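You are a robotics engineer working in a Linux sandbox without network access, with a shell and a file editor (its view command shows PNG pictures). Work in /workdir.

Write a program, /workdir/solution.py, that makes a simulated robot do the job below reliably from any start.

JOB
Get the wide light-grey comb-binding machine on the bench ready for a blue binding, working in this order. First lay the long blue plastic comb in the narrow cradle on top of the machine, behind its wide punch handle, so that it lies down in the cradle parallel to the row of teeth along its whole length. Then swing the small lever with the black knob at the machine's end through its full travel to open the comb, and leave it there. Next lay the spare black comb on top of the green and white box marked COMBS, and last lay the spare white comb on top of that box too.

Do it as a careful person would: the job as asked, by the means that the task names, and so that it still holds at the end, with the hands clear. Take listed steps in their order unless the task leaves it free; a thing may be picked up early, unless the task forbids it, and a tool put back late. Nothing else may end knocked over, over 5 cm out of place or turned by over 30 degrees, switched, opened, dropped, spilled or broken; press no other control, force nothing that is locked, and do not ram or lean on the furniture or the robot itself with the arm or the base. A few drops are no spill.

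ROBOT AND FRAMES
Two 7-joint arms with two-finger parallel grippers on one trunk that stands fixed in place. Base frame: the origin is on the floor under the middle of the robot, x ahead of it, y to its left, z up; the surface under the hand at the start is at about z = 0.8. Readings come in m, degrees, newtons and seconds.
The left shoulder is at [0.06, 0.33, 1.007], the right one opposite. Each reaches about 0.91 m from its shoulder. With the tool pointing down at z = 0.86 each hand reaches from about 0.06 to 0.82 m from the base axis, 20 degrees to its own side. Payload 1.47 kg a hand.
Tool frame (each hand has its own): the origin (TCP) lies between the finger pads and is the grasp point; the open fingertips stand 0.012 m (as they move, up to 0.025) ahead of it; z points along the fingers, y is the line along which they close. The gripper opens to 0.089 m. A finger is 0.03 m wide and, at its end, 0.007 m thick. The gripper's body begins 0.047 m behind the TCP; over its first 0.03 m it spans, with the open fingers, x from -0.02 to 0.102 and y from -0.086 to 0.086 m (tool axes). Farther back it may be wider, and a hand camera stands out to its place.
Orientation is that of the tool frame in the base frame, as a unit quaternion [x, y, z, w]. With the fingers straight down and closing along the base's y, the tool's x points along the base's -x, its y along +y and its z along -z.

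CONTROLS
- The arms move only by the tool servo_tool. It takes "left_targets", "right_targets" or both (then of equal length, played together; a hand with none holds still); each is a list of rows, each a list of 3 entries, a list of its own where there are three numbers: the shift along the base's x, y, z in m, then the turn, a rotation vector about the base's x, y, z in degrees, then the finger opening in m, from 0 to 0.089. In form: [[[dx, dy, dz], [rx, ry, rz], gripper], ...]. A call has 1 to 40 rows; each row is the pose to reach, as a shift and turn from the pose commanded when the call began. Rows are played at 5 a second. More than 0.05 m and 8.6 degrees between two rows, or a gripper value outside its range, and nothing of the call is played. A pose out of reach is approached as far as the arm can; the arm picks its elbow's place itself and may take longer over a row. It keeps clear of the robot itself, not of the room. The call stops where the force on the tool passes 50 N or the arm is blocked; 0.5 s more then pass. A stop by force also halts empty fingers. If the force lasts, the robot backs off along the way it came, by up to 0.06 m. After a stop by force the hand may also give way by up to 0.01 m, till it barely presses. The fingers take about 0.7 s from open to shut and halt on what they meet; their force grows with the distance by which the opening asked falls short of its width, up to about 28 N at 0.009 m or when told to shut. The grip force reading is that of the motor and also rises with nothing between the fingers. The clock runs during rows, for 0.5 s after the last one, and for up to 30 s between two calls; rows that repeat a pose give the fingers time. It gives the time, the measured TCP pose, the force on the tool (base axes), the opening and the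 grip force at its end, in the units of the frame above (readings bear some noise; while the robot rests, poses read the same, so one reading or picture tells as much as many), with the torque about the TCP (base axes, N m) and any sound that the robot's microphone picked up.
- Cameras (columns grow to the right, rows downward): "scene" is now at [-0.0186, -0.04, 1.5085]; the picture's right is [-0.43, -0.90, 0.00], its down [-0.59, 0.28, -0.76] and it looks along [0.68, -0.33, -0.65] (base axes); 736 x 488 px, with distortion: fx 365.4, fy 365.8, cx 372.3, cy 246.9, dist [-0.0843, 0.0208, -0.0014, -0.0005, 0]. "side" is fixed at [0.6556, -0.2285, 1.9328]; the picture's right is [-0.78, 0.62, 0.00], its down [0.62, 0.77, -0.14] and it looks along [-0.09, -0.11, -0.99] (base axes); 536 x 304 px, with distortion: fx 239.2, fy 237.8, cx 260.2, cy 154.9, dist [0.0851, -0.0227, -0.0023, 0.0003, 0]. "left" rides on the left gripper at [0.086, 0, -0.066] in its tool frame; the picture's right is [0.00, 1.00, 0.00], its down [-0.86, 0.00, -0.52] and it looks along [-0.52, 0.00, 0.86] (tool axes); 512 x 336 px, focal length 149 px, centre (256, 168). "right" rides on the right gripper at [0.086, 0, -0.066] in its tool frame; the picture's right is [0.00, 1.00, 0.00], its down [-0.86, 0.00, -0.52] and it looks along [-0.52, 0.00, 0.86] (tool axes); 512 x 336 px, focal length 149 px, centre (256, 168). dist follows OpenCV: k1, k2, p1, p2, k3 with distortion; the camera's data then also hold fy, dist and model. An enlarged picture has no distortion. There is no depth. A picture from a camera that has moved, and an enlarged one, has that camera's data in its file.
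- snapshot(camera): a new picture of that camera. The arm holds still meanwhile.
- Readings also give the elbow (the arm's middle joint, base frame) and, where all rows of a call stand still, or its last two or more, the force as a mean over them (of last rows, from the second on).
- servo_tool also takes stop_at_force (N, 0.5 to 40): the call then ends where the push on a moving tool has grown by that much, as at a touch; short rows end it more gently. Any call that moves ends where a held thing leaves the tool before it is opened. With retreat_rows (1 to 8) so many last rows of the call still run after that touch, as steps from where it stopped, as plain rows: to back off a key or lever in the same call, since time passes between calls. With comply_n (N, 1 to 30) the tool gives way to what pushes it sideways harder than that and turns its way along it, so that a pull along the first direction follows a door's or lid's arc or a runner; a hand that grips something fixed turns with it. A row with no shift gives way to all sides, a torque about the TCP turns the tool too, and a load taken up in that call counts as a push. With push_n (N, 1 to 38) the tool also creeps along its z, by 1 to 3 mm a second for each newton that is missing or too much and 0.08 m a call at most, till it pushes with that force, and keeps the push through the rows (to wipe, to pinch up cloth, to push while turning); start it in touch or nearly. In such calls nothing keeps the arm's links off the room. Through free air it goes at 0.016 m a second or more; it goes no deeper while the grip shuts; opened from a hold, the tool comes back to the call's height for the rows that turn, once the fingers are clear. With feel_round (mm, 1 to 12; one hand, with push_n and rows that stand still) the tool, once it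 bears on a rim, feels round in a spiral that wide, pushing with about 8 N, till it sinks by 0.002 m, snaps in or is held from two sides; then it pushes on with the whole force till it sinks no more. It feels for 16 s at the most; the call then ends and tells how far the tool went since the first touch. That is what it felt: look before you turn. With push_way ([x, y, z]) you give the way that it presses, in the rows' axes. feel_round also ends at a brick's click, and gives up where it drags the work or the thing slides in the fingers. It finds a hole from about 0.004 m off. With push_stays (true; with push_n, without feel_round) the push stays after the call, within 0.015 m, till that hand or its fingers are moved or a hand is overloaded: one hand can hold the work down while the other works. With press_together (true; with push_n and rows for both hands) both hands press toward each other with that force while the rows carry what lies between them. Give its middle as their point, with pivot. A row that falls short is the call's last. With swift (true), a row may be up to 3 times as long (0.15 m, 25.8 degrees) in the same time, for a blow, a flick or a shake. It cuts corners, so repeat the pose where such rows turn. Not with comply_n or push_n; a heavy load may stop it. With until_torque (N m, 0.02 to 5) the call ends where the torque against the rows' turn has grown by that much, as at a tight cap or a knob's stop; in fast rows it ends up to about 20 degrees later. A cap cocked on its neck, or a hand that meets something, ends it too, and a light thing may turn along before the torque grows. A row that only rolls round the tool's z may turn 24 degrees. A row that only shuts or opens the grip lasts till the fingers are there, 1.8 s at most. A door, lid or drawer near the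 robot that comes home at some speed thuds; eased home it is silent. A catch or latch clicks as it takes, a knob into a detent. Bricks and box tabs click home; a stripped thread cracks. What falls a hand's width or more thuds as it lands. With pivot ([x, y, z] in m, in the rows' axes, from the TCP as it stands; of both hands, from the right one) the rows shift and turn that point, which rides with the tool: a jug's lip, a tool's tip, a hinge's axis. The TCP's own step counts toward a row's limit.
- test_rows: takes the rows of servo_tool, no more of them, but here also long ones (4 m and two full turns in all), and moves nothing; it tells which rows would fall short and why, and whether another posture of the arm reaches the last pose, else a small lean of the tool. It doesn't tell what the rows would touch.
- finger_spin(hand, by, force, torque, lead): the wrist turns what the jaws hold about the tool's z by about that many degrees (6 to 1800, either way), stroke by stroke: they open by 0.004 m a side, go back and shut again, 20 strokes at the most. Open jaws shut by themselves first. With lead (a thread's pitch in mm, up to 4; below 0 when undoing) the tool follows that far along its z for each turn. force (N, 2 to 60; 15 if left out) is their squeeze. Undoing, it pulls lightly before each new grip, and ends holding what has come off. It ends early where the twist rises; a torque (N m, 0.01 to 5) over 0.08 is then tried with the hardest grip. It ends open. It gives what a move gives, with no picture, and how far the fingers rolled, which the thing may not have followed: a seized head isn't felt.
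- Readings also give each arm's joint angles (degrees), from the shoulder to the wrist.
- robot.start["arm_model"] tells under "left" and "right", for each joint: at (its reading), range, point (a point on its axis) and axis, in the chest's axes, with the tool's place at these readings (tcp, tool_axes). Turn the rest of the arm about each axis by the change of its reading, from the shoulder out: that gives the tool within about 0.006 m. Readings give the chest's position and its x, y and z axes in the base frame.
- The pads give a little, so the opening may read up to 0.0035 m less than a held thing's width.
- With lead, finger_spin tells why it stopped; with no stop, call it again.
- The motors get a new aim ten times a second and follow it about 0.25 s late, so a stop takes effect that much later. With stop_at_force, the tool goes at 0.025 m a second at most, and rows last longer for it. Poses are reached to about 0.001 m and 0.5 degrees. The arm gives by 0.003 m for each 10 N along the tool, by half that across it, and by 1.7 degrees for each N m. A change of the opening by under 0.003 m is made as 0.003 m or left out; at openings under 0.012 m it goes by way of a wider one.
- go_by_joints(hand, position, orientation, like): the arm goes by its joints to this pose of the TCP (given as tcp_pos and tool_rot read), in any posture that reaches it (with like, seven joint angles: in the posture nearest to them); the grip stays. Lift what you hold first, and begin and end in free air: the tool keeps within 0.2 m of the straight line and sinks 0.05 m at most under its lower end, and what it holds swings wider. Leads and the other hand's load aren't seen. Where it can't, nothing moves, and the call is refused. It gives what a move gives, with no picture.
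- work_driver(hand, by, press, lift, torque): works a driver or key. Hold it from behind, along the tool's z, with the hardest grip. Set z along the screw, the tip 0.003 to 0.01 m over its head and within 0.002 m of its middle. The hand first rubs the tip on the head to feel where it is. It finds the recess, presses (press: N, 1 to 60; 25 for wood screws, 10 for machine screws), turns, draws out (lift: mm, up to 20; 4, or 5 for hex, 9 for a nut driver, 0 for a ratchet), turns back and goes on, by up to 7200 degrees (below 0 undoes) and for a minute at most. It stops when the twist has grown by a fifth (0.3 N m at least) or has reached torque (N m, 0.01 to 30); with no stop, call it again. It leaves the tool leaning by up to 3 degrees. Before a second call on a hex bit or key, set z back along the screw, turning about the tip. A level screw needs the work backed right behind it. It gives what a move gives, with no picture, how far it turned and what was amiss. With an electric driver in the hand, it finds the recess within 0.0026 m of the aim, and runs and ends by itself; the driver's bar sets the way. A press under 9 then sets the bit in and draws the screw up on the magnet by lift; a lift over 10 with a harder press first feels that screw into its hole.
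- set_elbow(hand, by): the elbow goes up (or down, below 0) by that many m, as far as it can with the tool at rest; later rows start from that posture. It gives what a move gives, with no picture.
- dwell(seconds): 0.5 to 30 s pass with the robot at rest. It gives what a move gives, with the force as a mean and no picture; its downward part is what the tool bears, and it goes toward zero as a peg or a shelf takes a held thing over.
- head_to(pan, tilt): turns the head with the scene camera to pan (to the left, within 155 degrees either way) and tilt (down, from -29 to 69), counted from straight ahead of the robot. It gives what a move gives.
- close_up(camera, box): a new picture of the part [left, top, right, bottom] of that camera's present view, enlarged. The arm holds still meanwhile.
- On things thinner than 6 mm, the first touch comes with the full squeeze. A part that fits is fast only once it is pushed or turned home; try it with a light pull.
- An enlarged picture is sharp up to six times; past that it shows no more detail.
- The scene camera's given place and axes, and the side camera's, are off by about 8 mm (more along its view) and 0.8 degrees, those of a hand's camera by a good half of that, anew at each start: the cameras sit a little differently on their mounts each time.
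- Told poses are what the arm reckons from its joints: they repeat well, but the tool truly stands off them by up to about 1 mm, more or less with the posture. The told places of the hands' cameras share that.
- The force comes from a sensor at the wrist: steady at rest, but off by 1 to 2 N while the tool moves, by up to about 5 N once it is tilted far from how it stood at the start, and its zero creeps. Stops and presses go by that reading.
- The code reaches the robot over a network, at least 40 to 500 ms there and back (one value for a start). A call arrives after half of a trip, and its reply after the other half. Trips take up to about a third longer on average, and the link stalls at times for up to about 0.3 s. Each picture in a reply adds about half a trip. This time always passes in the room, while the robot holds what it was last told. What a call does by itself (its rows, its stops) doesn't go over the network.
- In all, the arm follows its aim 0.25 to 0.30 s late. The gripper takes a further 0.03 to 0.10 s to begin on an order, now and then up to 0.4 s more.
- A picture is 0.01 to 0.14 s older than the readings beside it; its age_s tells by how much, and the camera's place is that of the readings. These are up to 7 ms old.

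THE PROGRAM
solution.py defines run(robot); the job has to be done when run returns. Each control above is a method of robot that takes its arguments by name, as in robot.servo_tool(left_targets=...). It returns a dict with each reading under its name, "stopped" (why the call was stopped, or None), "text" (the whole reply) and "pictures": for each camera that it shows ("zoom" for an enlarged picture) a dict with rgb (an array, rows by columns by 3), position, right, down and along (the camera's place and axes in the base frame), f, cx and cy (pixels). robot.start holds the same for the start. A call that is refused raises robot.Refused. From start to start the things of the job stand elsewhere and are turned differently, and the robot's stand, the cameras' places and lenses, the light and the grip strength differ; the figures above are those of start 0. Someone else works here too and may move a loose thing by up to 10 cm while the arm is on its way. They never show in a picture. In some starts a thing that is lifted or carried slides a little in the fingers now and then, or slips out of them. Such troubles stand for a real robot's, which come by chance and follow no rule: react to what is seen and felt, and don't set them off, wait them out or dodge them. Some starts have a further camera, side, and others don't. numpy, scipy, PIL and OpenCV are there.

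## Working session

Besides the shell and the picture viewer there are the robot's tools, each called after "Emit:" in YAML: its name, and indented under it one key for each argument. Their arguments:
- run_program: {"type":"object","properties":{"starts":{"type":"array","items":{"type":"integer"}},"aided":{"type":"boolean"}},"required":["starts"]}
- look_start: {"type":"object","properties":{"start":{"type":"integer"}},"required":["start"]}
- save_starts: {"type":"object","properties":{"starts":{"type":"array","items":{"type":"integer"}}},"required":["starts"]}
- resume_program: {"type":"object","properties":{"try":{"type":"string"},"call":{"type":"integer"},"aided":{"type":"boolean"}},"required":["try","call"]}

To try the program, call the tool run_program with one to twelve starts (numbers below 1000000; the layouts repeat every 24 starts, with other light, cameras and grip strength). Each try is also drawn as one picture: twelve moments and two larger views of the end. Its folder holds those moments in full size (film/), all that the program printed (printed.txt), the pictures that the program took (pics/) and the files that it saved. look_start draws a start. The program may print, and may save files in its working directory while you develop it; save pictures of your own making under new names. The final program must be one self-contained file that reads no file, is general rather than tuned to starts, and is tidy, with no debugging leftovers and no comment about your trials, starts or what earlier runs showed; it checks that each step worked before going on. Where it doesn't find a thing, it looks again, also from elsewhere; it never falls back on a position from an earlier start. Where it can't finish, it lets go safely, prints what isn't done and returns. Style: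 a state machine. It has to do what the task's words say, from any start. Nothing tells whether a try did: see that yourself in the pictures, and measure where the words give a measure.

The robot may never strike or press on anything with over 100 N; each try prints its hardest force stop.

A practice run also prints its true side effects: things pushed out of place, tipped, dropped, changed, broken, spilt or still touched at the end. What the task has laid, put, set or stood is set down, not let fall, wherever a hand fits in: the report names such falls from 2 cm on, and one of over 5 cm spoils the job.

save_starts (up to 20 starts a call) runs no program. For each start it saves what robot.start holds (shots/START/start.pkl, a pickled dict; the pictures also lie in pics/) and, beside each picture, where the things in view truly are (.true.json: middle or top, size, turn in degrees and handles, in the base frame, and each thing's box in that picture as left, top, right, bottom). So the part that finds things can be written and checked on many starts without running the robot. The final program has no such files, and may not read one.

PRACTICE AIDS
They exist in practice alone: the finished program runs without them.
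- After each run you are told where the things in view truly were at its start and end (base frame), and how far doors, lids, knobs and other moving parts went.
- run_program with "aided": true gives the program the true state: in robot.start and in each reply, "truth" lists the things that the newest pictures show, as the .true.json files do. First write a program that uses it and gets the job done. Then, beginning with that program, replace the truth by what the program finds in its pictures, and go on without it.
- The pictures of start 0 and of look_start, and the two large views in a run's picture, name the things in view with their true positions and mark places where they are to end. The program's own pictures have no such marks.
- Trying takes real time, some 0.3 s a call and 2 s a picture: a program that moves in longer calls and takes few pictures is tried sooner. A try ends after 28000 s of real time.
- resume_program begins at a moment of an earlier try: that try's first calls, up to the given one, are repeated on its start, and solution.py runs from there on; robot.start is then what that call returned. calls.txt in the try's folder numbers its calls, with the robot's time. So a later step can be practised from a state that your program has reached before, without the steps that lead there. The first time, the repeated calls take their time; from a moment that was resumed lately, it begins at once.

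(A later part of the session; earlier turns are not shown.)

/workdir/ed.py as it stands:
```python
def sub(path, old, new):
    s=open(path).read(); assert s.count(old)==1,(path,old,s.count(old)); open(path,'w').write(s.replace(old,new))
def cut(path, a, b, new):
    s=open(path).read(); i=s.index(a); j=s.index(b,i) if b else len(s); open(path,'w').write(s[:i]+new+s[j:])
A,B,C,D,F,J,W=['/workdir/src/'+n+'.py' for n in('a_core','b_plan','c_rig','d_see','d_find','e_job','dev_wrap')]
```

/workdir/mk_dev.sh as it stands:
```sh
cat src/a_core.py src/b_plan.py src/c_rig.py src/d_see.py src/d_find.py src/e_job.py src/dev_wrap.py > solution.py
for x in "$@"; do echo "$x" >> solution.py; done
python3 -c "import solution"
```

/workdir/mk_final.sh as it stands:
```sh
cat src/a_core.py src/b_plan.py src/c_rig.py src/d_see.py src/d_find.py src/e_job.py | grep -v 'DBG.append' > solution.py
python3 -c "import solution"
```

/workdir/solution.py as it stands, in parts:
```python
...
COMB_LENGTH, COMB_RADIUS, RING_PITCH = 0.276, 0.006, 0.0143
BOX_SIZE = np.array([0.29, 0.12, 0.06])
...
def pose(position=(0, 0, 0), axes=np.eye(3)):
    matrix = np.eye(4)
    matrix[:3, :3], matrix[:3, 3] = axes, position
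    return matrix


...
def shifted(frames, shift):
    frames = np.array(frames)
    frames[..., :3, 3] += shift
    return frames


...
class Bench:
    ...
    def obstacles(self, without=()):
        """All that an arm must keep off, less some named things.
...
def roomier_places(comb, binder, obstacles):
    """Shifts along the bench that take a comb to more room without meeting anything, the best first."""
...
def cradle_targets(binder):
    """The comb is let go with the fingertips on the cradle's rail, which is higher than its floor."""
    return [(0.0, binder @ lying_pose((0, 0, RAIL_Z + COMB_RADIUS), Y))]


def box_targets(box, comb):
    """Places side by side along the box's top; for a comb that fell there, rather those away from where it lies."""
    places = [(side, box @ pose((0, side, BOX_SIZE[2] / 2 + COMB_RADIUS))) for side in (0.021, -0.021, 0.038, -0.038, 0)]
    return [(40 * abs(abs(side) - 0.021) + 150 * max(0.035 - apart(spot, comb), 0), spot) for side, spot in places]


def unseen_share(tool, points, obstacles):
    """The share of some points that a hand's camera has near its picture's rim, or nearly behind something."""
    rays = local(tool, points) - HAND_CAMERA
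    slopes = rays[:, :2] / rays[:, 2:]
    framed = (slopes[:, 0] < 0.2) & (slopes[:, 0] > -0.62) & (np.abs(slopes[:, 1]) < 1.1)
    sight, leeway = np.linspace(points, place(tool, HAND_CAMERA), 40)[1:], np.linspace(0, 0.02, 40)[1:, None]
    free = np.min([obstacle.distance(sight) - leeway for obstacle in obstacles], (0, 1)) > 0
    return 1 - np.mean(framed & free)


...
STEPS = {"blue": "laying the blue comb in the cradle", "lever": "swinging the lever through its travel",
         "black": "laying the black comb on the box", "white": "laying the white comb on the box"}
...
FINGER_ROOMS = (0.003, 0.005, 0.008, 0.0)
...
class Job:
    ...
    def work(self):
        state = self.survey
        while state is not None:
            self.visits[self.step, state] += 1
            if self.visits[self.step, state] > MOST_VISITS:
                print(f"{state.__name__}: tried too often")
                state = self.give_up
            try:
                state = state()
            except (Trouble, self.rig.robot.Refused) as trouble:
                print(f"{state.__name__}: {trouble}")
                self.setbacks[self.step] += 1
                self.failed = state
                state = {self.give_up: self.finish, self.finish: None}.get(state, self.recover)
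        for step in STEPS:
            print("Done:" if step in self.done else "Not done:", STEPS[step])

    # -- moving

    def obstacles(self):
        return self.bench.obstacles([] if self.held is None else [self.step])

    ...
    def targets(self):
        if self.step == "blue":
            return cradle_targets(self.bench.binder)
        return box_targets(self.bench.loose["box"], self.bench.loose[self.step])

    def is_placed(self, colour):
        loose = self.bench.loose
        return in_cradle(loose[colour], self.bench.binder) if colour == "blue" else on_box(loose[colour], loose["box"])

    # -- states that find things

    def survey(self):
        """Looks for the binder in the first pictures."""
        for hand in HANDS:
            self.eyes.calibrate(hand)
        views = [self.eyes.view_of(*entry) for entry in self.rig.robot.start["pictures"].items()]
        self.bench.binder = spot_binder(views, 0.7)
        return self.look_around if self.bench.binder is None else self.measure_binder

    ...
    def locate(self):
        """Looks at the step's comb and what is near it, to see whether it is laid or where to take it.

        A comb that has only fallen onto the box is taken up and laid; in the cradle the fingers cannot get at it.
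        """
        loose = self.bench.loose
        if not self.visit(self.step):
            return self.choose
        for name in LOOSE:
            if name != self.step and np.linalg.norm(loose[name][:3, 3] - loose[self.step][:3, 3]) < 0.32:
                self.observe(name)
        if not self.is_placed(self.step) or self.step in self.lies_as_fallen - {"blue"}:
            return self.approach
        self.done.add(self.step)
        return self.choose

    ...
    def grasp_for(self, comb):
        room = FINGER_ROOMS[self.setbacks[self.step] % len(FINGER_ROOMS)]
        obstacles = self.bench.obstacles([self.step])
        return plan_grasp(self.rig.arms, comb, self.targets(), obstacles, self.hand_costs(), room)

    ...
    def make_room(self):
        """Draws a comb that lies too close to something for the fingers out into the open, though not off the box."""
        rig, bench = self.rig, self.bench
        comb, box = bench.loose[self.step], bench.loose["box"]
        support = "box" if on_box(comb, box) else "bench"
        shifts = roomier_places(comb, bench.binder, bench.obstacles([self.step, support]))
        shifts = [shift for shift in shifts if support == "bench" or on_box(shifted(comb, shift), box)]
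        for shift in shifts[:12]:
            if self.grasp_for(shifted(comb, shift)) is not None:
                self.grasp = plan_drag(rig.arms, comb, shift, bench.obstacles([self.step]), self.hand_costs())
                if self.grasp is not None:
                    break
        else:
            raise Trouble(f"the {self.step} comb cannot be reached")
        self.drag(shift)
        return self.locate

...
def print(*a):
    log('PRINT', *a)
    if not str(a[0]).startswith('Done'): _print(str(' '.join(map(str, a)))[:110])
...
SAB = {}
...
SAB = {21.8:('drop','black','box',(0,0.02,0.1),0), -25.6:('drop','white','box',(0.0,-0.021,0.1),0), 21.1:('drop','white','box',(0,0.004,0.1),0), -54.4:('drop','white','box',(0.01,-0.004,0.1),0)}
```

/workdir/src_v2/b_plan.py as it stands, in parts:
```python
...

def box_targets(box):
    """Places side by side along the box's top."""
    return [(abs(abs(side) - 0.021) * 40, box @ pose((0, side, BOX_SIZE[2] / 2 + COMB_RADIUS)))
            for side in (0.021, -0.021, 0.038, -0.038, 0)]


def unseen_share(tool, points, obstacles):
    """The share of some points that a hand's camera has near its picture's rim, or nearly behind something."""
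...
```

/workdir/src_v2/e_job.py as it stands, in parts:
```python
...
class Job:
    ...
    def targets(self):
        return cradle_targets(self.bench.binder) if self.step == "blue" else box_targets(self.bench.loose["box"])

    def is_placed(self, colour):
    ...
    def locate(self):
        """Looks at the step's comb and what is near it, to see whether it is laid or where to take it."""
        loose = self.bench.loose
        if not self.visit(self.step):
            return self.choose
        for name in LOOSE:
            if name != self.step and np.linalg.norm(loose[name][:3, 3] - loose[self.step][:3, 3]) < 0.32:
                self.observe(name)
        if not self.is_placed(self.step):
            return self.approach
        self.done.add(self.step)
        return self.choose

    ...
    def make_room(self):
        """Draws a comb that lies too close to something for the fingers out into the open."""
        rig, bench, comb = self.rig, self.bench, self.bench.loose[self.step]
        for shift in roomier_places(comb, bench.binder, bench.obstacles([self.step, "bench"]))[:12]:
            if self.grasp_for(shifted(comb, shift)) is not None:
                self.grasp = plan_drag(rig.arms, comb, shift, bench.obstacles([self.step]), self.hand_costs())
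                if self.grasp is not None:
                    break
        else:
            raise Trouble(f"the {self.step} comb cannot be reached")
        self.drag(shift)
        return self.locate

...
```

```bash
cd /workdir && echo == 9; awk '/sabotage drop/{f=1} f' runs/028_start9/log.txt | awk '/STATE locate white/{exit} {print}' | grep -v "find_box\|'white'" | cut -c1-150; echo == 0; grep -n "sabotage" runs/028_start0/log.txt; echo == 0 old;  awk '/sabotage drop/{f=1} f' runs/027_start0/log.txt | awk '/STATE recover/{exit} {print}' | cut -c1-150
```

```text
== 9
PRINT sabotage drop True
  . 91.6 go_by l [0.4568, 0.5785, 1.0216] F [0.4, -0.1, -0.5] w 0.012 18.0 
  . 94.2 servo l [0.4563, 0.5776, 0.9511] F [0.2, -0.1, 0.1] w 0.012  
  . 95.7 servo l [0.4563, 0.5775, 0.9511] F [0.3, -0.2, 0.1] w 0.0219  
  . 98.5 servo l [0.4563, 0.5775, 0.9511] F [0.3, -0.2, 0.1] w 0.0  
PRINT carry: the black comb is not in the fingers
STATE recover black 98 
  . 101.1 servo l [0.4563, 0.5775, 0.9511] F [0.3, -0.2, 0.2] w 0.0168  
  . 104.6 servo l [0.4561, 0.5771, 1.0219] F [0.4, -0.2, -0.4] w 0.0168  
STATE locate black 105 
  . 107.7 go_by l [0.4965, 0.578, 1.0761] F [0.2, -0.2, -0.3] w 0.0168 0.6 
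  . 110.7 servo l [0.4965, 0.578, 1.076] F [0.2, -0.3, -0.2] w 0.0888  
   TRUE black off [ -3.  -2. -64.] tilt 0
  find_comb #11 ('black', [6.9, -2.9, 0.0, -1.0, 0.0]) comb[0.61,0.88,0.72,0.78] comb[0.33,0.95,0.1,-0.03] comb[0.37,0.67,0.85,0.56]
  . 118.2 go_by l [0.5011, 0.5738, 1.1221] F [0.0, 0.2, -0.2] w 0.0888 0.8 
  find_comb #12 ('black', [4.6, -5.3, 0.0, -0.7, 0.0]) comb[0.61,0.92,0.56,0.94] comb[0.27,0.64,0.18,-0.42]
STATE approach black 119 
  plan_grasp #14 ('left', 0.02, 0.0, [0.0, 0.0]) 
  . 126.5 servo l [0.5011, 0.5738, 1.122] F [-0.1, 0.3, -0.1] w 0.0255  
  . 128.5 go_by l [0.4983, 0.5715, 0.9576] F [0.4, -0.4, 0.0] w 0.0255 1.7 
  track_comb #15 [0.3, -1.6, 0.0, -1.0, 0.0] track[0.44,0.7,0.0,0.42] wave[0.79]
STATE take black 130 
  . 132.6 servo l [0.4952, 0.5754, 0.9072] F [0.1, -0.2, 0.1] w 0.0255  
  . 134.6 servo l [0.4939, 0.5759, 0.9074] F [0.3, -0.3, 0.0] w 0.0255  
  . 136.6 servo l [0.4944, 0.5748, 0.9073] F [0.2, -0.3, -0.1] w 0.0255  
  . 139.5 servo l [0.4944, 0.5752, 0.8922] F [0.1, -0.4, 0.0] w 0.0255  
  . 142.5 servo l [0.4946, 0.5761, 0.8848] F [0.5, -0.1, 0.4] w 0.0255  stopped in row 11 (left hand): the force on the tool changed by as much as was
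  feel -2.5
  . 144.5 servo l [0.4948, 0.5759, 0.8866] F [0.0, -0.5, 0.1] w 0.0255  
  track_comb #16 [0.4, -2.2, 0.0, -1.0, 0.0] track[0.2,0.34,0.0,0.06] wave[0.38]
  . 147.6 servo l [0.4947, 0.5758, 0.8865] F [0.1, -0.5, 0.4] w 0.012  
  . 149.1 servo l [0.494, 0.576, 0.958] F [0.5, 0.1, -0.3] w 0.012  
STATE carry black 149 
  . 150.2 go_by l [0.4977, 0.5373, 0.9581] F [0.2, -0.2, 0.2] w 0.012 0.9 
STATE lay black 151 
  . 154.1 servo l [0.4974, 0.5389, 0.9071] F [0.2, -0.6, 0.0] w 0.012  
  . 156.1 servo l [0.4978, 0.5378, 0.9073] F [0.2, -0.6, -0.2] w 0.012  
  . 158.1 servo l [0.4971, 0.539, 0.9072] F [0.0, -0.4, -0.2] w 0.012  
  . 160.9 servo l [0.4977, 0.5382, 0.8926] F [0.0, -0.4, 0.1] w 0.012  
  . 162.9 servo l [0.4977, 0.5381, 0.8879] F [0.6, -0.2, 1.6] w 0.012  stopped in row 7 (left hand): the force on the tool changed by as much as was a
  feel 0.4
  contrast 0.78
  . 165.8 servo l [0.4976, 0.5382, 0.8878] F [0.3, -0.3, 0.0] w 0.0168  
  . 167.2 servo l [0.4974, 0.5384, 0.9578] F [0.2, -0.1, -0.2] w 0.0168  
STATE locate black 167 
  . 171.1 go_by l [0.4976, 0.5377, 1.1231] F [0.0, -0.3, -0.2] w 0.0168 0.7 
  . 174.1 servo l [0.4976, 0.5378, 1.1229] F [0.2, -0.4, -0.3] w 0.0888  
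  find_comb #18 ('black', [2.9, -4.7, 0.0, -0.5, 0.0]) comb[0.58,0.93,0.43,1.58] comb[0.27,0.71,0.09,-0.66]
== 0
109:PRINT sabotage drop False
== 0 old
PRINT sabotage drop True
  . 95.3 go_by r [0.659, -0.2279, 0.9494] F [0.0, 0.3, 0.0] w 0.0122 1.2 
  . 97.6 go_by r [0.6754, -0.1314, 1.0264] F [0.4, 0.6, -0.2] w 0.0122 2.5 
  . 100.6 servo r [0.6763, -0.1309, 0.9564] F [0.4, 0.4, 0.1] w 0.0122  
  . 102.2 servo r [0.6763, -0.1309, 0.9562] F [0.6, 0.6, 0.2] w 0.0221  
  . 105.1 servo r [0.6763, -0.1309, 0.9562] F [0.4, 0.5, 0.3] w 0.0  
PRINT carry: the black comb is not in the fingers
```

```bash
cd /workdir && for s in 4 15; do echo == $s; awk '/sabotage drop/{f=1} f' runs/028_start$s/log.txt | grep -v "find_box\|'blue'\|plan_grasp #[0-9]* None\|go_by" | cut -c1-125 | head -48; done
```

```text
== 4
PRINT sabotage drop True
  . 222.7 servo l [0.2864, 0.5349, 0.9516] F [0.1, -0.1, -0.1] w 0.012  
  . 224.2 servo l [0.2863, 0.5348, 0.9514] F [0.1, -0.1, -0.1] w 0.0221  
  . 226.8 servo l [0.2863, 0.5348, 0.9514] F [0.2, -0.2, 0.0] w 0.0  
PRINT carry: the white comb is not in the fingers
STATE recover white 227 
  . 229.5 servo l [0.2863, 0.5348, 0.9514] F [0.2, -0.1, 0.0] w 0.0168  
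  . 233.0 servo l [0.286, 0.5348, 1.0215] F [0.1, 0.0, -0.2] w 0.0168  
STATE locate white 233 
  . 239.9 servo l [0.2865, 0.5349, 1.0757] F [0.1, 0.0, 0.2] w 0.0888  
   TRUE white off [ -0.   1. -64.] tilt 0
  find_comb #26 ('white', [1.7, -0.0, 0.0, -0.3, 0.0]) comb[0.54,0.87,1.08,1.2]
  find_comb #27 ('white', [-5.4, -1.0, 0.0, -0.5, 0.0]) comb[0.63,0.94,1.0,1.24] comb[0.26,0.95,0.1,-0.08]
  find_comb #29 ('black', [1.5, -3.0, 0.0, -0.9, 0.0]) comb[0.61,0.94,0.74,0.77] comb[0.3,0.94,0.17,0.11]
STATE approach white 248 
STATE make_room white 248 
  plan_grasp #29 ('left', 0.68, 0.0, [0.0, 0.0]) 
  plan_drag #29 ('left', 0.28, -0.0, [0.0, -12.0]) 
  . 261.1 servo l [0.2855, 0.5379, 1.1226] F [0.1, -0.2, -0.3] w 0.0  
  track_comb #30 [-1.4, 2.0, 0.0, -1.0, 0.0] track[0.38,0.57,0.0,0.42] wave[0.96]
  . 267.6 servo l [0.2828, 0.5328, 0.9168] F [-0.2, -0.1, 0.3] w 0.0  
  . 270.7 servo l [0.2852, 0.5345, 0.9018] F [0.0, -0.2, -0.1] w 0.0  
  . 273.2 servo l [0.2869, 0.535, 0.8959] F [0.1, 0.0, 0.6] w 0.0  stopped in row 9 (left hand): the force on the tool change
  feel -1.4
  . 277.1 servo l [0.3137, 0.5477, 0.8883] F [0.1, -0.2, 0.2] w 0.0  
  . 278.6 servo l [0.3009, 0.5418, 0.9572] F [0.1, -0.1, -0.3] w 0.0  
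STATE locate white 279 
  . 285.9 servo l [0.3116, 0.5473, 1.1222] F [0.2, -0.1, -0.3] w 0.0883  
  find_comb #31 ('white', [-2.4, -0.1, 0.0, -0.3, 0.0]) comb[0.67,0.94,1.06,0.98]
  find_comb #33 ('black', [1.7, -1.6, 0.0, -0.6, 0.0]) comb[0.66,0.95,0.81,0.99] comb[0.35,0.94,0.16,0.12]
STATE approach white 287 
STATE make_room white 287 
  plan_grasp #33 ('left', 0.68, 0.0, [0.0, 0.0]) 
  plan_drag #33 ('left', 0.27, -0.0, [0.0, -12.0]) 
  . 298.8 servo l [0.3116, 0.5473, 1.1222] F [0.1, 0.2, -0.2] w 0.0  
  track_comb #34 [-0.8, 2.3, 0.0, -0.8, 0.0] track[0.38,0.56,0.0,0.36] wave[0.97]
  . 305.4 servo l [0.2823, 0.5318, 0.9165] F [-0.3, -0.1, 0.1] w 0.0  
  . 307.4 servo l [0.2824, 0.5318, 0.9166] F [-0.2, 0.1, 0.2] w 0.0  
  . 309.5 servo l [0.2817, 0.5325, 0.917] F [-0.1, -0.1, 0.1] w 0.0  
  . 312.6 servo l [0.2856, 0.5342, 0.9021] F [0.1, 0.1, -0.1] w 0.0  
  . 315.0 servo l [0.2858, 0.534, 0.8961] F [0.0, -0.2, 0.6] w 0.0  stopped in row 8 (left hand): the force on the tool chang
  feel -1.1
  . 318.9 servo l [0.3129, 0.5476, 0.8891] F [-0.1, -0.2, -0.1] w 0.0  
  . 320.4 servo l [0.3005, 0.5407, 0.9577] F [0.0, 0.1, -0.2] w 0.0  
STATE locate white 320 
  . 328.0 servo l [0.3114, 0.5465, 1.1222] F [0.2, 0.1, -0.1] w 0.0883  
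   TRUE white off [4. 2. 0.] tilt 90
  find_comb #35 ('white', [-2.7, 3.5, 0.0, 0.5, 0.0]) comb[0.54,0.94,1.04,0.76]
== 15
PRINT sabotage drop True
  . 208.0 servo r [0.6763, -0.5977, 0.9556] F [0.4, -0.1, -1.2] w 0.0121  
  . 209.4 servo r [0.6763, -0.5977, 0.9555] F [0.6, -0.2, -0.9] w 0.022  
  . 211.9 servo r [0.6763, -0.5977, 0.9555] F [0.6, -0.1, -0.9] w 0.0  
PRINT carry: the white comb is not in the fingers
STATE recover white 212 
  . 214.5 servo r [0.6763, -0.5977, 0.9555] F [0.5, -0.1, -0.9] w 0.0167  
  . 217.9 servo r [0.6758, -0.5729, 1.0212] F [0.8, -0.4, -0.8] w 0.0167  
STATE locate white 218 
  . 230.0 servo r [0.6064, -0.6423, 1.0762] F [0.0, -0.4, 0.3] w 0.0887  
   TRUE white off [  1.   4. -64.] tilt 0
  find_comb #25 ('white', [-7.3, 4.1, 0.0, 0.6, 0.0]) comb[0.55,0.8,1.03,1.1]
  find_comb #26 ('white', [-4.9, 5.6, 0.0, 0.6, 0.0]) comb[0.6,0.87,1.09,1.01]
  find_comb #28 ('black', None) comb[0.55,0.84,0.63,0.75]
STATE approach white 238 
STATE make_room white 238 
  plan_grasp #28 ('right', 2.28, 0.06, [-30.0, 0.0]) 
  plan_drag #28 ('right', 0.21, 0.0, [0.0, -12.0]) 
  . 252.2 servo r [0.61, -0.6319, 1.1215] F [0.1, -0.6, 0.3] w 0.0  
  track_comb #29 [-0.4, 2.8, 0.0, -0.7, 0.0] track[0.32,0.54,0.95,0.6] wave[1.07]
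  . 260.4 servo r [0.6763, -0.6777, 0.9166] F [-0.3, -0.8, 0.3] w 0.0  
  . 262.4 servo r [0.6769, -0.6772, 0.917] F [0.1, -0.6, 0.2] w 0.0  
  . 264.3 servo r [0.6764, -0.6776, 0.9166] F [-0.1, -1.0, 0.5] w 0.0  
  . 267.0 servo r [0.6791, -0.6779, 0.9019] F [-0.2, -0.8, 0.4] w 0.0  
  . 269.6 servo r [0.681, -0.677, 0.8962] F [-0.1, -0.8, 1.0] w 0.0  stopped in row 10 (right hand): the force on the tool ch
  feel -1.1
  . 272.7 servo r [0.7013, -0.6773, 0.8894] F [-0.2, -0.7, 0.5] w 0.0  
  . 274.2 servo r [0.686, -0.6775, 0.9564] F [-0.2, -0.7, 0.0] w 0.0  
STATE locate white 274 
  . 281.8 servo r [0.6287, -0.6394, 1.1219] F [-0.1, -0.7, 0.1] w 0.0887  
  find_comb #30 ('white', [-1.7, 5.4, 0.0, 0.1, 0.0]) comb[0.65,0.95,0.95,0.94]
  find_comb #32 ('black', [1.1, 2.0, 0.0, -0.6, 0.0]) comb[0.69,0.95,0.89,0.74]
STATE approach white 283 
STATE make_room white 283 
  plan_grasp #32 ('right', 2.29, 0.06, [-30.0, 0.0]) 
  plan_drag #32 ('right', 0.21, 0.0, [0.0, -12.0]) 
  . 295.3 servo r [0.6287, -0.6394, 1.1219] F [0.2, -0.5, 0.3] w 0.0  
  track_comb #33 [0.5, 3.6, 0.0, -0.6, 0.0] track[0.3,0.55,0.0,0.36] wave[1.09]
  . 301.0 servo r [0.6759, -0.6777, 0.916] F [0.3, -1.0, 0.8] w 0.0  
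  . 303.0 servo r [0.6744, -0.6775, 0.9174] F [-0.2, -0.7, 0.3] w 0.0  
  . 304.9 servo r [0.6753, -0.6768, 0.917] F [-0.2, -0.7, 0.3] w 0.0  
  . 307.8 servo r [0.6786, -0.6776, 0.9017] F [-0.1, -0.8, 0.3] w 0.0  
  . 310.4 servo r [0.68, -0.6779, 0.8963] F [0.0, -0.5, 1.4] w 0.0  stopped in row 10 (right hand): the force on the tool cha
  feel -1.0
  . 314.1 servo r [0.706, -0.6937, 0.8871] F [0.3, 0.1, 0.0] w 0.0  
  . 315.6 servo r [0.6916, -0.6933, 0.9566] F [0.1, -0.8, 0.6] w 0.0  
STATE locate white 316 
  . 322.6 servo r [0.6334, -0.6536, 1.1214] F [0.0, -0.6, 0.3] w 0.0884  
```

```bash
cd /workdir
awk '$2>103 && $2<113' runs/027_start0/calls.txt; printf 'def run(robot):\n    robot.dwell(seconds=1)\n' > solution.py
```

```text
48 103.5 s dwell
49 105.1 s servo_tool
50 106.3 s dwell
51 107.9 s servo_tool
52 111.6 s servo_tool
```

Emit:
resume_program:
  try: "027_start0"
  call: 52

```text
start 0: the program ran to its end; ended at 114 s after 1 calls; force stops 0; side effects: comb black was dropped, not set down; binding comb was let fall 6 cm into its place; picture: runs/029_start0/film.png
truly, at the start (base frame, m): binding comb middle [0.375, -0.375, 0.806], turned 45.0 degrees; comb cradle top [0.601, -0.601, 0.875], turned -135.0 degrees; comb opening lever middle [0.461, -0.727, 0.928], turned to 0.0 degrees (shut 0.0, open 70.0); binding comb middle [0.679, -0.339, 0.806], turned -45.0 degrees; comb box middle [0.731, -0.077, 0.83], turned -144.0 degrees; binding comb middle [0.707, -0.311, 0.806], turned -45.0 degrees; comb binder lever middle [0.489, -0.488, 1.011], turned to -0.0 degrees (shut 0.0, open 55.0)
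truly, at the end (base frame, m): binding comb middle [0.375, -0.375, 0.806], turned 45.0 degrees; comb cradle top [0.601, -0.601, 0.875], turned -135.0 degrees; comb opening lever middle [0.461, -0.727, 0.928], turned to 0.0 degrees (shut 0.0, open 70.0); binding comb middle [0.71, -0.096, 0.866], turned 48.0 degrees; comb box middle [0.731, -0.077, 0.83], turned -144.0 degrees; binding comb middle [0.707, -0.311, 0.806], turned -45.0 degrees; time card middle [0.931, -0.138, 0.801], turned -135.0 degrees; comb binder lever middle [0.489, -0.488, 1.011], turned to -0.0 degrees (shut 0.0, open 55.0); blank check middle [0.994, -0.202, 0.801], turned -135.0 degrees; comb binder middle [0.52, -0.52, 0.846], turned -135.0 degrees
truly, parts that move: comb opening lever turns from 0 (shut) to 70 (open) degrees: 0 at the start, 0 to 0 on the way, 0 at the end; comb binder lever turns from 0 (shut) to 55 (open) degrees: -0 at the start, -0 to -0 on the way, -0 at the end; check writer lever turns from 0 (shut) to 55 (open) degrees: -0 at the start, -0 to -0 on the way, -0 at the end
```

```bash
cd /workdir && cat > /tmp/e4.py <<'E'
from ed import *
cut(B, 'def box_targets(box, comb):', 'def unseen_share', '''def box_targets(box):
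    """Places side by side along the box's top."""
    return [(abs(abs(side) - 0.021) * 40, box @ pose((0, side, BOX_SIZE[2] / 2 + COMB_RADIUS)))
            for side in (0.021, -0.021, 0.038, -0.038, 0)]


''')
sub(J, '''        if self.step == "blue":
            return cradle_targets(self.bench.binder)
        return box_targets(self.bench.loose["box"], self.bench.loose[self.step])
''', '''        return cradle_targets(self.bench.binder) if self.step == "blue" else box_targets(self.bench.loose["box"])
''')
cut(J, '''        """Draws a comb that lies too close''', '''            if self.grasp_for(shifted(comb, shift))''', '''        """Draws a comb that lies too close to something for the fingers out into the open."""
        rig, bench, comb = self.rig, self.bench, self.bench.loose[self.step]
        for shift in roomier_places(comb, bench.binder, bench.obstacles([self.step, "bench"]))[:12]:
''')
sub(J, '''        """Looks at the step's comb and what is near it, to see whether it is laid or where to take it.

        A comb that has only fallen onto the box is taken up and laid; in the cradle the fingers cannot get at it.
        """
''', '''        """Looks at the step's comb and what is near it, to see whether it is laid or where to take it."""
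''')
sub(J, '''        if not self.is_placed(self.step) or self.step in self.lies_as_fallen - {"blue"}:
''', '''        if not self.is_placed(self.step) or self.wants_laying_again(self.step):
''')
sub(J, '''    # -- states that find things
''', '''    def wants_laying_again(self, colour):
        """Whether a comb has only fallen into its place, and the fingers can get at it; in the cradle they cannot."""
        return (colour in self.lies_as_fallen and colour != "blue" and self.setbacks[colour] < len(FINGER_ROOMS)
                and self.grasp_for(self.bench.loose[colour]) is not None)

    # -- states that find things
''')
sub(J, '''            print("Done:" if step in self.done else "Not done:", STEPS[step])
''', '''            print("Done:" if step in self.done else "Not done:", STEPS[step])
        for colour in self.lies_as_fallen:
            print(f"The {colour} comb slipped out of the fingers and lies where it fell")
''')
E
PYTHONPATH=. python3 /tmp/e4.py; sh mk_final.sh; awk 'length>120' solution.py; python3 unused.py | grep -v "name _"; diff -r src_v2 src
sh mk_dev.sh "FAKE = {-54.4: dict(blue=1, black=1, white=1)}" "SAB = {21.1:('drop','white','box',(0,0.004,0.1),0), 39.2:('drop','white','box',(0.01,-0.03,0.1),4)}"
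```

```text
def run
diff -r src_v2/b_plan.py src/b_plan.py
12c12
< HOVER = 0.07
---
> HOVER, SAG = 0.07, 0.07
184a185,190
> 
> 
> def raised(arm, posture, hand, obstacles):
>     """The posture with the tool higher by as much as a held comb may sag; if that is not free, the same posture."""
>     postures, usable = arm.solve(shifted(arm.tool_poses(posture), SAG * Z), posture)
>     return postures[0] if usable[0] and arm.clearance(postures, hand, obstacles)[0] > TRAVEL_MARGIN else posture
diff -r src_v2/e_job.py src/e_job.py
40c40
<         self.shades, self.a_comb_fell = dict(SHADES), False
---
>         self.shades, self.a_comb_fell, self.lies_as_fallen = dict(SHADES), False, set()
59a60,61
>         for colour in self.lies_as_fallen:
>             print(f"The {colour} comb slipped out of the fingers and lies where it fell")
108a111
>         self.lies_as_fallen.discard(self.step)
197a201,205
>     def wants_laying_again(self, colour):
>         """Whether a comb has only fallen into its place, and the fingers can get at it; in the cradle they cannot."""
>         return (colour in self.lies_as_fallen and colour != "blue" and self.setbacks[colour] < len(FINGER_ROOMS)
>                 and self.grasp_for(self.bench.loose[colour]) is not None)
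> 
273c281
<         if not self.is_placed(self.step):
---
>         if not self.is_placed(self.step) or self.wants_laying_again(self.step):
351,352c359,361
<         """Takes the comb over the place where it is to lie."""
<         self.laying = plan_laying(self.rig.arms[self.hand], self.held, self.targets(), self.obstacles())
---
>         """Takes the comb over the place where it is to lie; up first if it is held off its middle and so may sag."""
>         arm, obstacles = self.rig.arms[self.hand], self.obstacles()
>         self.laying = plan_laying(arm, self.held, self.targets(), obstacles)
354a364,365
>         if abs(self.grasp.grip[0, 3]) > 0.02:
>             self.go(raised(arm, self.rig.posture(self.hand), hand_spheres(0, self.held), obstacles))
458a470
>                 self.lies_as_fallen.add(self.step)
```

Emit:
run_program:
  starts: [15,4,7]
  aided: true

```text
start 15: the program ran to its end; ended at 643 s after 378 calls; force stops 0; side effects: none; picture: runs/030_start15/film.png
truly, at the start (base frame, m): binding comb middle [0.3, -0.53, 0.806], turned 0.0 degrees; comb cradle top [0.3, -0.85, 0.875], turned 180.0 degrees; comb opening lever middle [0.112, -0.84, 0.928], turned to 0.0 degrees (shut 0.0, open 70.0); binding comb middle [0.54, -0.72, 0.806], turned -90.0 degrees; comb box middle [0.672, -0.691, 0.83], turned 90.0 degrees; binding comb middle [0.58, -0.72, 0.806], turned -90.0 degrees; comb binder lever middle [0.3, -0.691, 1.011], turned to -0.0 degrees (shut 0.0, open 55.0); ink pad middle [-0.02, -0.786, 0.808], turned -180.0 degrees; time stamp print bar middle [-0.07, -1.036, 0.952], slid to -0.0 (shut 0.0, open 0.002); comb binder middle [0.3, -0.735, 0.846], turned 180.0 degrees; rubber stamp middle [-0.15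, -0.776, 0.839], turned 180.0 degrees; time stamp machine middle [-0.07, -1.001, 0.875], turned 180.0 degrees
truly, at the end (base frame, m): binding comb middle [0.301, -0.851, 0.881], turned 0.0 degrees; comb cradle top [0.3, -0.85, 0.875], turned 180.0 degrees; comb opening lever middle [0.112, -0.767, 0.877], turned to 70.0 degrees (shut 0.0, open 70.0); binding comb middle [0.655, -0.689, 0.866], turned -91.0 degrees; comb box middle [0.672, -0.691, 0.83], turned 90.0 degrees; binding comb middle [0.696, -0.689, 0.866], turned -90.0 degrees
truly, parts that move: comb opening lever turns from 0 (shut) to 70 (open) degrees: 0 at the start, 0 to 70 on the way, 70 at the end; comb binder lever turns from 0 (shut) to 55 (open) degrees: -0 at the start, -0 to -0 on the way, -0 at the end; time stamp print bar slides from 0 (shut) to 2 (open) mm: -0 at the start, -0 to -0 on the way, -0 at the end; check writer lever turns from 0 (shut) to 55 (open) degrees: -0 at the start, -0 to -0 on the way, -0 at the end; bench window right crank turns from 0 (shut) to 1440 (open) degrees: 0 at the start, 0 to 0 on the way, 0 at the end; sharpener crank turns from 0 (shut) to 360 (open) degrees: 0 at the start, 0 to 0 on the way, 0 at the end
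lay: sabotage
lay: sabotage
lay: sabotage

start 4: the program ran to its end; ended at 418 s after 229 calls; force stops 0; side effects: comb white was dropped, not set down; binding comb was let fall 6 cm into its place; picture: runs/030_start4/film.png
truly, at the start (base frame, m): binding comb middle [0.23, 0.05, 0.806], turned 90.0 degrees; comb cradle top [0.55, 0.05, 0.875], turned -90.0 degrees; comb opening lever middle [0.54, -0.138, 0.928], turned to 0.0 degrees (shut 0.0, open 70.0); binding comb middle [0.42, 0.29, 0.806], turned 0.0 degrees; comb box middle [0.289, 0.535, 0.83], turned 117.0 degrees; binding comb middle [0.42, 0.33, 0.806], turned 0.0 degrees; comb binder lever middle [0.391, 0.05, 1.011], turned to -0.0 degrees (shut 0.0, open 55.0); comb binder middle [0.435, 0.05, 0.846], turned -90.0 degrees; ink pad middle [0.486, -0.27, 0.808], turned -90.0 degrees; time stamp print bar middle [0.736, -0.32, 0.952], slid to -0.0 (shut 0.0, open 0.002); time stamp machine middle [0.701, -0.32, 0.875], turned -90.0 degrees
truly, at the end (base frame, m): binding comb middle [0.552, 0.052, 0.881], turned 90.0 degrees; comb cradle top [0.55, 0.05, 0.875], turned -90.0 degrees; comb opening lever middle [0.467, -0.138, 0.877], turned to 70.0 degrees (shut 0.0, open 70.0); binding comb middle [0.273, 0.526, 0.866], turned 117.0 degrees; comb box middle [0.289, 0.535, 0.83], turned 116.0 degrees; binding comb middle [0.285, 0.538, 0.866], turned 117.0 degrees
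truly, parts that move: comb opening lever turns from 0 (shut) to 70 (open) degrees: 0 at the start, 0 to 70 on the way, 70 at the end; comb binder lever turns from 0 (shut) to 55 (open) degrees: -0 at the start, -0 to -0 on the way, -0 at the end; time stamp print bar slides from 0 (shut) to 2 (open) mm: -0 at the start, -0 to -0 on the way, -0 at the end; sharpener crank turns from 0 (shut) to 360 (open) degrees: 0 at the start, 0 to 0 on the way, 0 at the end; check writer lever turns from 0 (shut) to 55 (open) degrees: -0 at the start, -0 to -0 on the way, -0 at the end; seal embosser lever turns from 0 (shut) to 55 (open) degrees: -0 at the start, -0 to -0 on the way, -0 at the end; bench window right crank turns from 0 (shut) to 1440 (open) degrees: 0 at the start, 0 to 0 on the way, 0 at the end
take: the white comb is not where it was
carry: the white comb is not in the fingers
take: the fingers did not come down beside the comb
The white comb slipped out of the fingers and lies where it fell

start 7: the program ran to its end; ended at 375 s after 213 calls; force stops 0; side effects: comb white was dropped, not set down; binding comb was let fall 5 cm into its place; picture: runs/030_start7/film.png
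truly, at the start (base frame, m): binding comb middle [0.33, 0.4, 0.806], turned 90.0 degrees; comb cradle top [0.65, 0.4, 0.875], turned -90.0 degrees; comb opening lever middle [0.64, 0.212, 0.928], turned to 0.0 degrees (shut 0.0, open 70.0); binding comb middle [0.52, 0.64, 0.806], turned 0.0 degrees; comb box middle [0.465, 0.793, 0.83], turned 3.0 degrees; binding comb middle [0.52, 0.68, 0.806], turned 0.0 degrees; comb binder lever middle [0.491, 0.4, 1.011], turned to -0.0 degrees (shut 0.0, open 55.0); rubber stamp middle [0.576, -0.05, 0.839], turned -90.0 degrees; ink pad middle [0.586, 0.08, 0.808], turned -90.0 degrees
truly, at the end (base frame, m): binding comb middle [0.65, 0.4, 0.881], turned 90.0 degrees; comb cradle top [0.65, 0.4, 0.875], turned -90.0 degrees; comb opening lever middle [0.567, 0.212, 0.877], turned to 70.0 degrees (shut 0.0, open 70.0); binding comb middle [0.465, 0.815, 0.866], turned 3.0 degrees; comb box middle [0.465, 0.793, 0.83], turned 3.0 degrees; binding comb middle [0.468, 0.774, 0.866], turned 3.0 degrees
truly, parts that move: comb opening lever turns from 0 (shut) to 70 (open) degrees: 0 at the start, 0 to 70 on the way, 70 at the end; comb binder lever turns from 0 (shut) to 55 (open) degrees: -0 at the start, -0 to -0 on the way, -0 at the end; sharpener crank turns from 0 (shut) to 360 (open) degrees: 0 at the start, 0 to 0 on the way, 0 at the end; time stamp print bar slides from 0 (shut) to 2 (open) mm: -0 at the start, -0 to -0 on the way, -0 at the end; check writer lever turns from 0 (shut) to 55 (open) degrees: -0 at the start, -0 to -0 on the way, -0 at the end; bench window right crank turns from 0 (shut) to 1440 (open) degrees: 0 at the start, 0 to 0 on the way, 0 at the end
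carry: the white comb is not in the fingers
```

```bash
cd /workdir
for s in 15 4 7; do grep -A3 "STATE carry \(black\|white\)" runs/030_start$s/log.txt | cut -c1-90 | head -10; done; sh mk_final.sh; python3 unused.py | grep -v "name _"; awk 'length>120' solution.py; grep -n -i "dbg\|truth\|open(\|pickle\|sabot\|trial\|layout" solution.py; wc solution.py; python3 -m pyflakes solution.py 2>&1 | head; cp solution.py final_v2.py
```

```text
STATE carry black 290 
  . 291.2 go_by r [0.5408, -0.6662, 0.9708] F [1.4, -0.1, -1.5] w 0.0121 0.8 
  . 293.9 go_by r [0.6542, -0.6373, 0.9624] F [0.9, -0.2, -1.2] w 0.0121 1.0 
  . 297.6 servo r [0.6535, -0.6379, 0.9119] F [1.0, 0.0, -1.5] w 0.0121  
--
STATE carry black 380 
  . 382.4 go_by r [0.5417, -0.6673, 0.972] F [1.4, -0.4, -1.5] w 0.0121 0.7 
  . 384.9 go_by r [0.6553, -0.6362, 0.9621] F [1.4, -0.3, -1.3] w 0.0121 1.1 
STATE lay black 386 
--
STATE carry black 208 
  . 209.3 go_by l [0.3802, 0.2904, 0.9677] F [0.3, 0.0, -0.3] w 0.012 0.1 
  . 212.2 go_by l [0.352, 0.4026, 0.9629] F [0.3, -0.1, -0.1] w 0.012 0.2 
  . 213.8 go_by l [0.2897, 0.4903, 0.9573] F [0.0, -0.1, -0.1] w 0.012 0.2 
STATE carry black 196 
  . 197.4 go_by l [0.4769, 0.6396, 0.9709] F [0.2, -0.1, 0.0] w 0.012 0.6 
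  . 200.1 go_by l [0.4219, 0.8131, 0.9603] F [0.1, 0.3, -0.1] w 0.012 1.0 
STATE lay black 201 
--
STATE carry white 331 
  . 332.7 go_by l [0.468, 0.7737, 0.9576] F [-0.3, 0.5, -0.1] w 0.012 0.3 
STATE lay white 334 
  . 336.5 servo l [0.4671, 0.7735, 0.9073] F [0.0, 0.1, 0.1] w 0.012  
def run
 1728 10150 86333 solution.py
python3.13: No module named pyflakes
```

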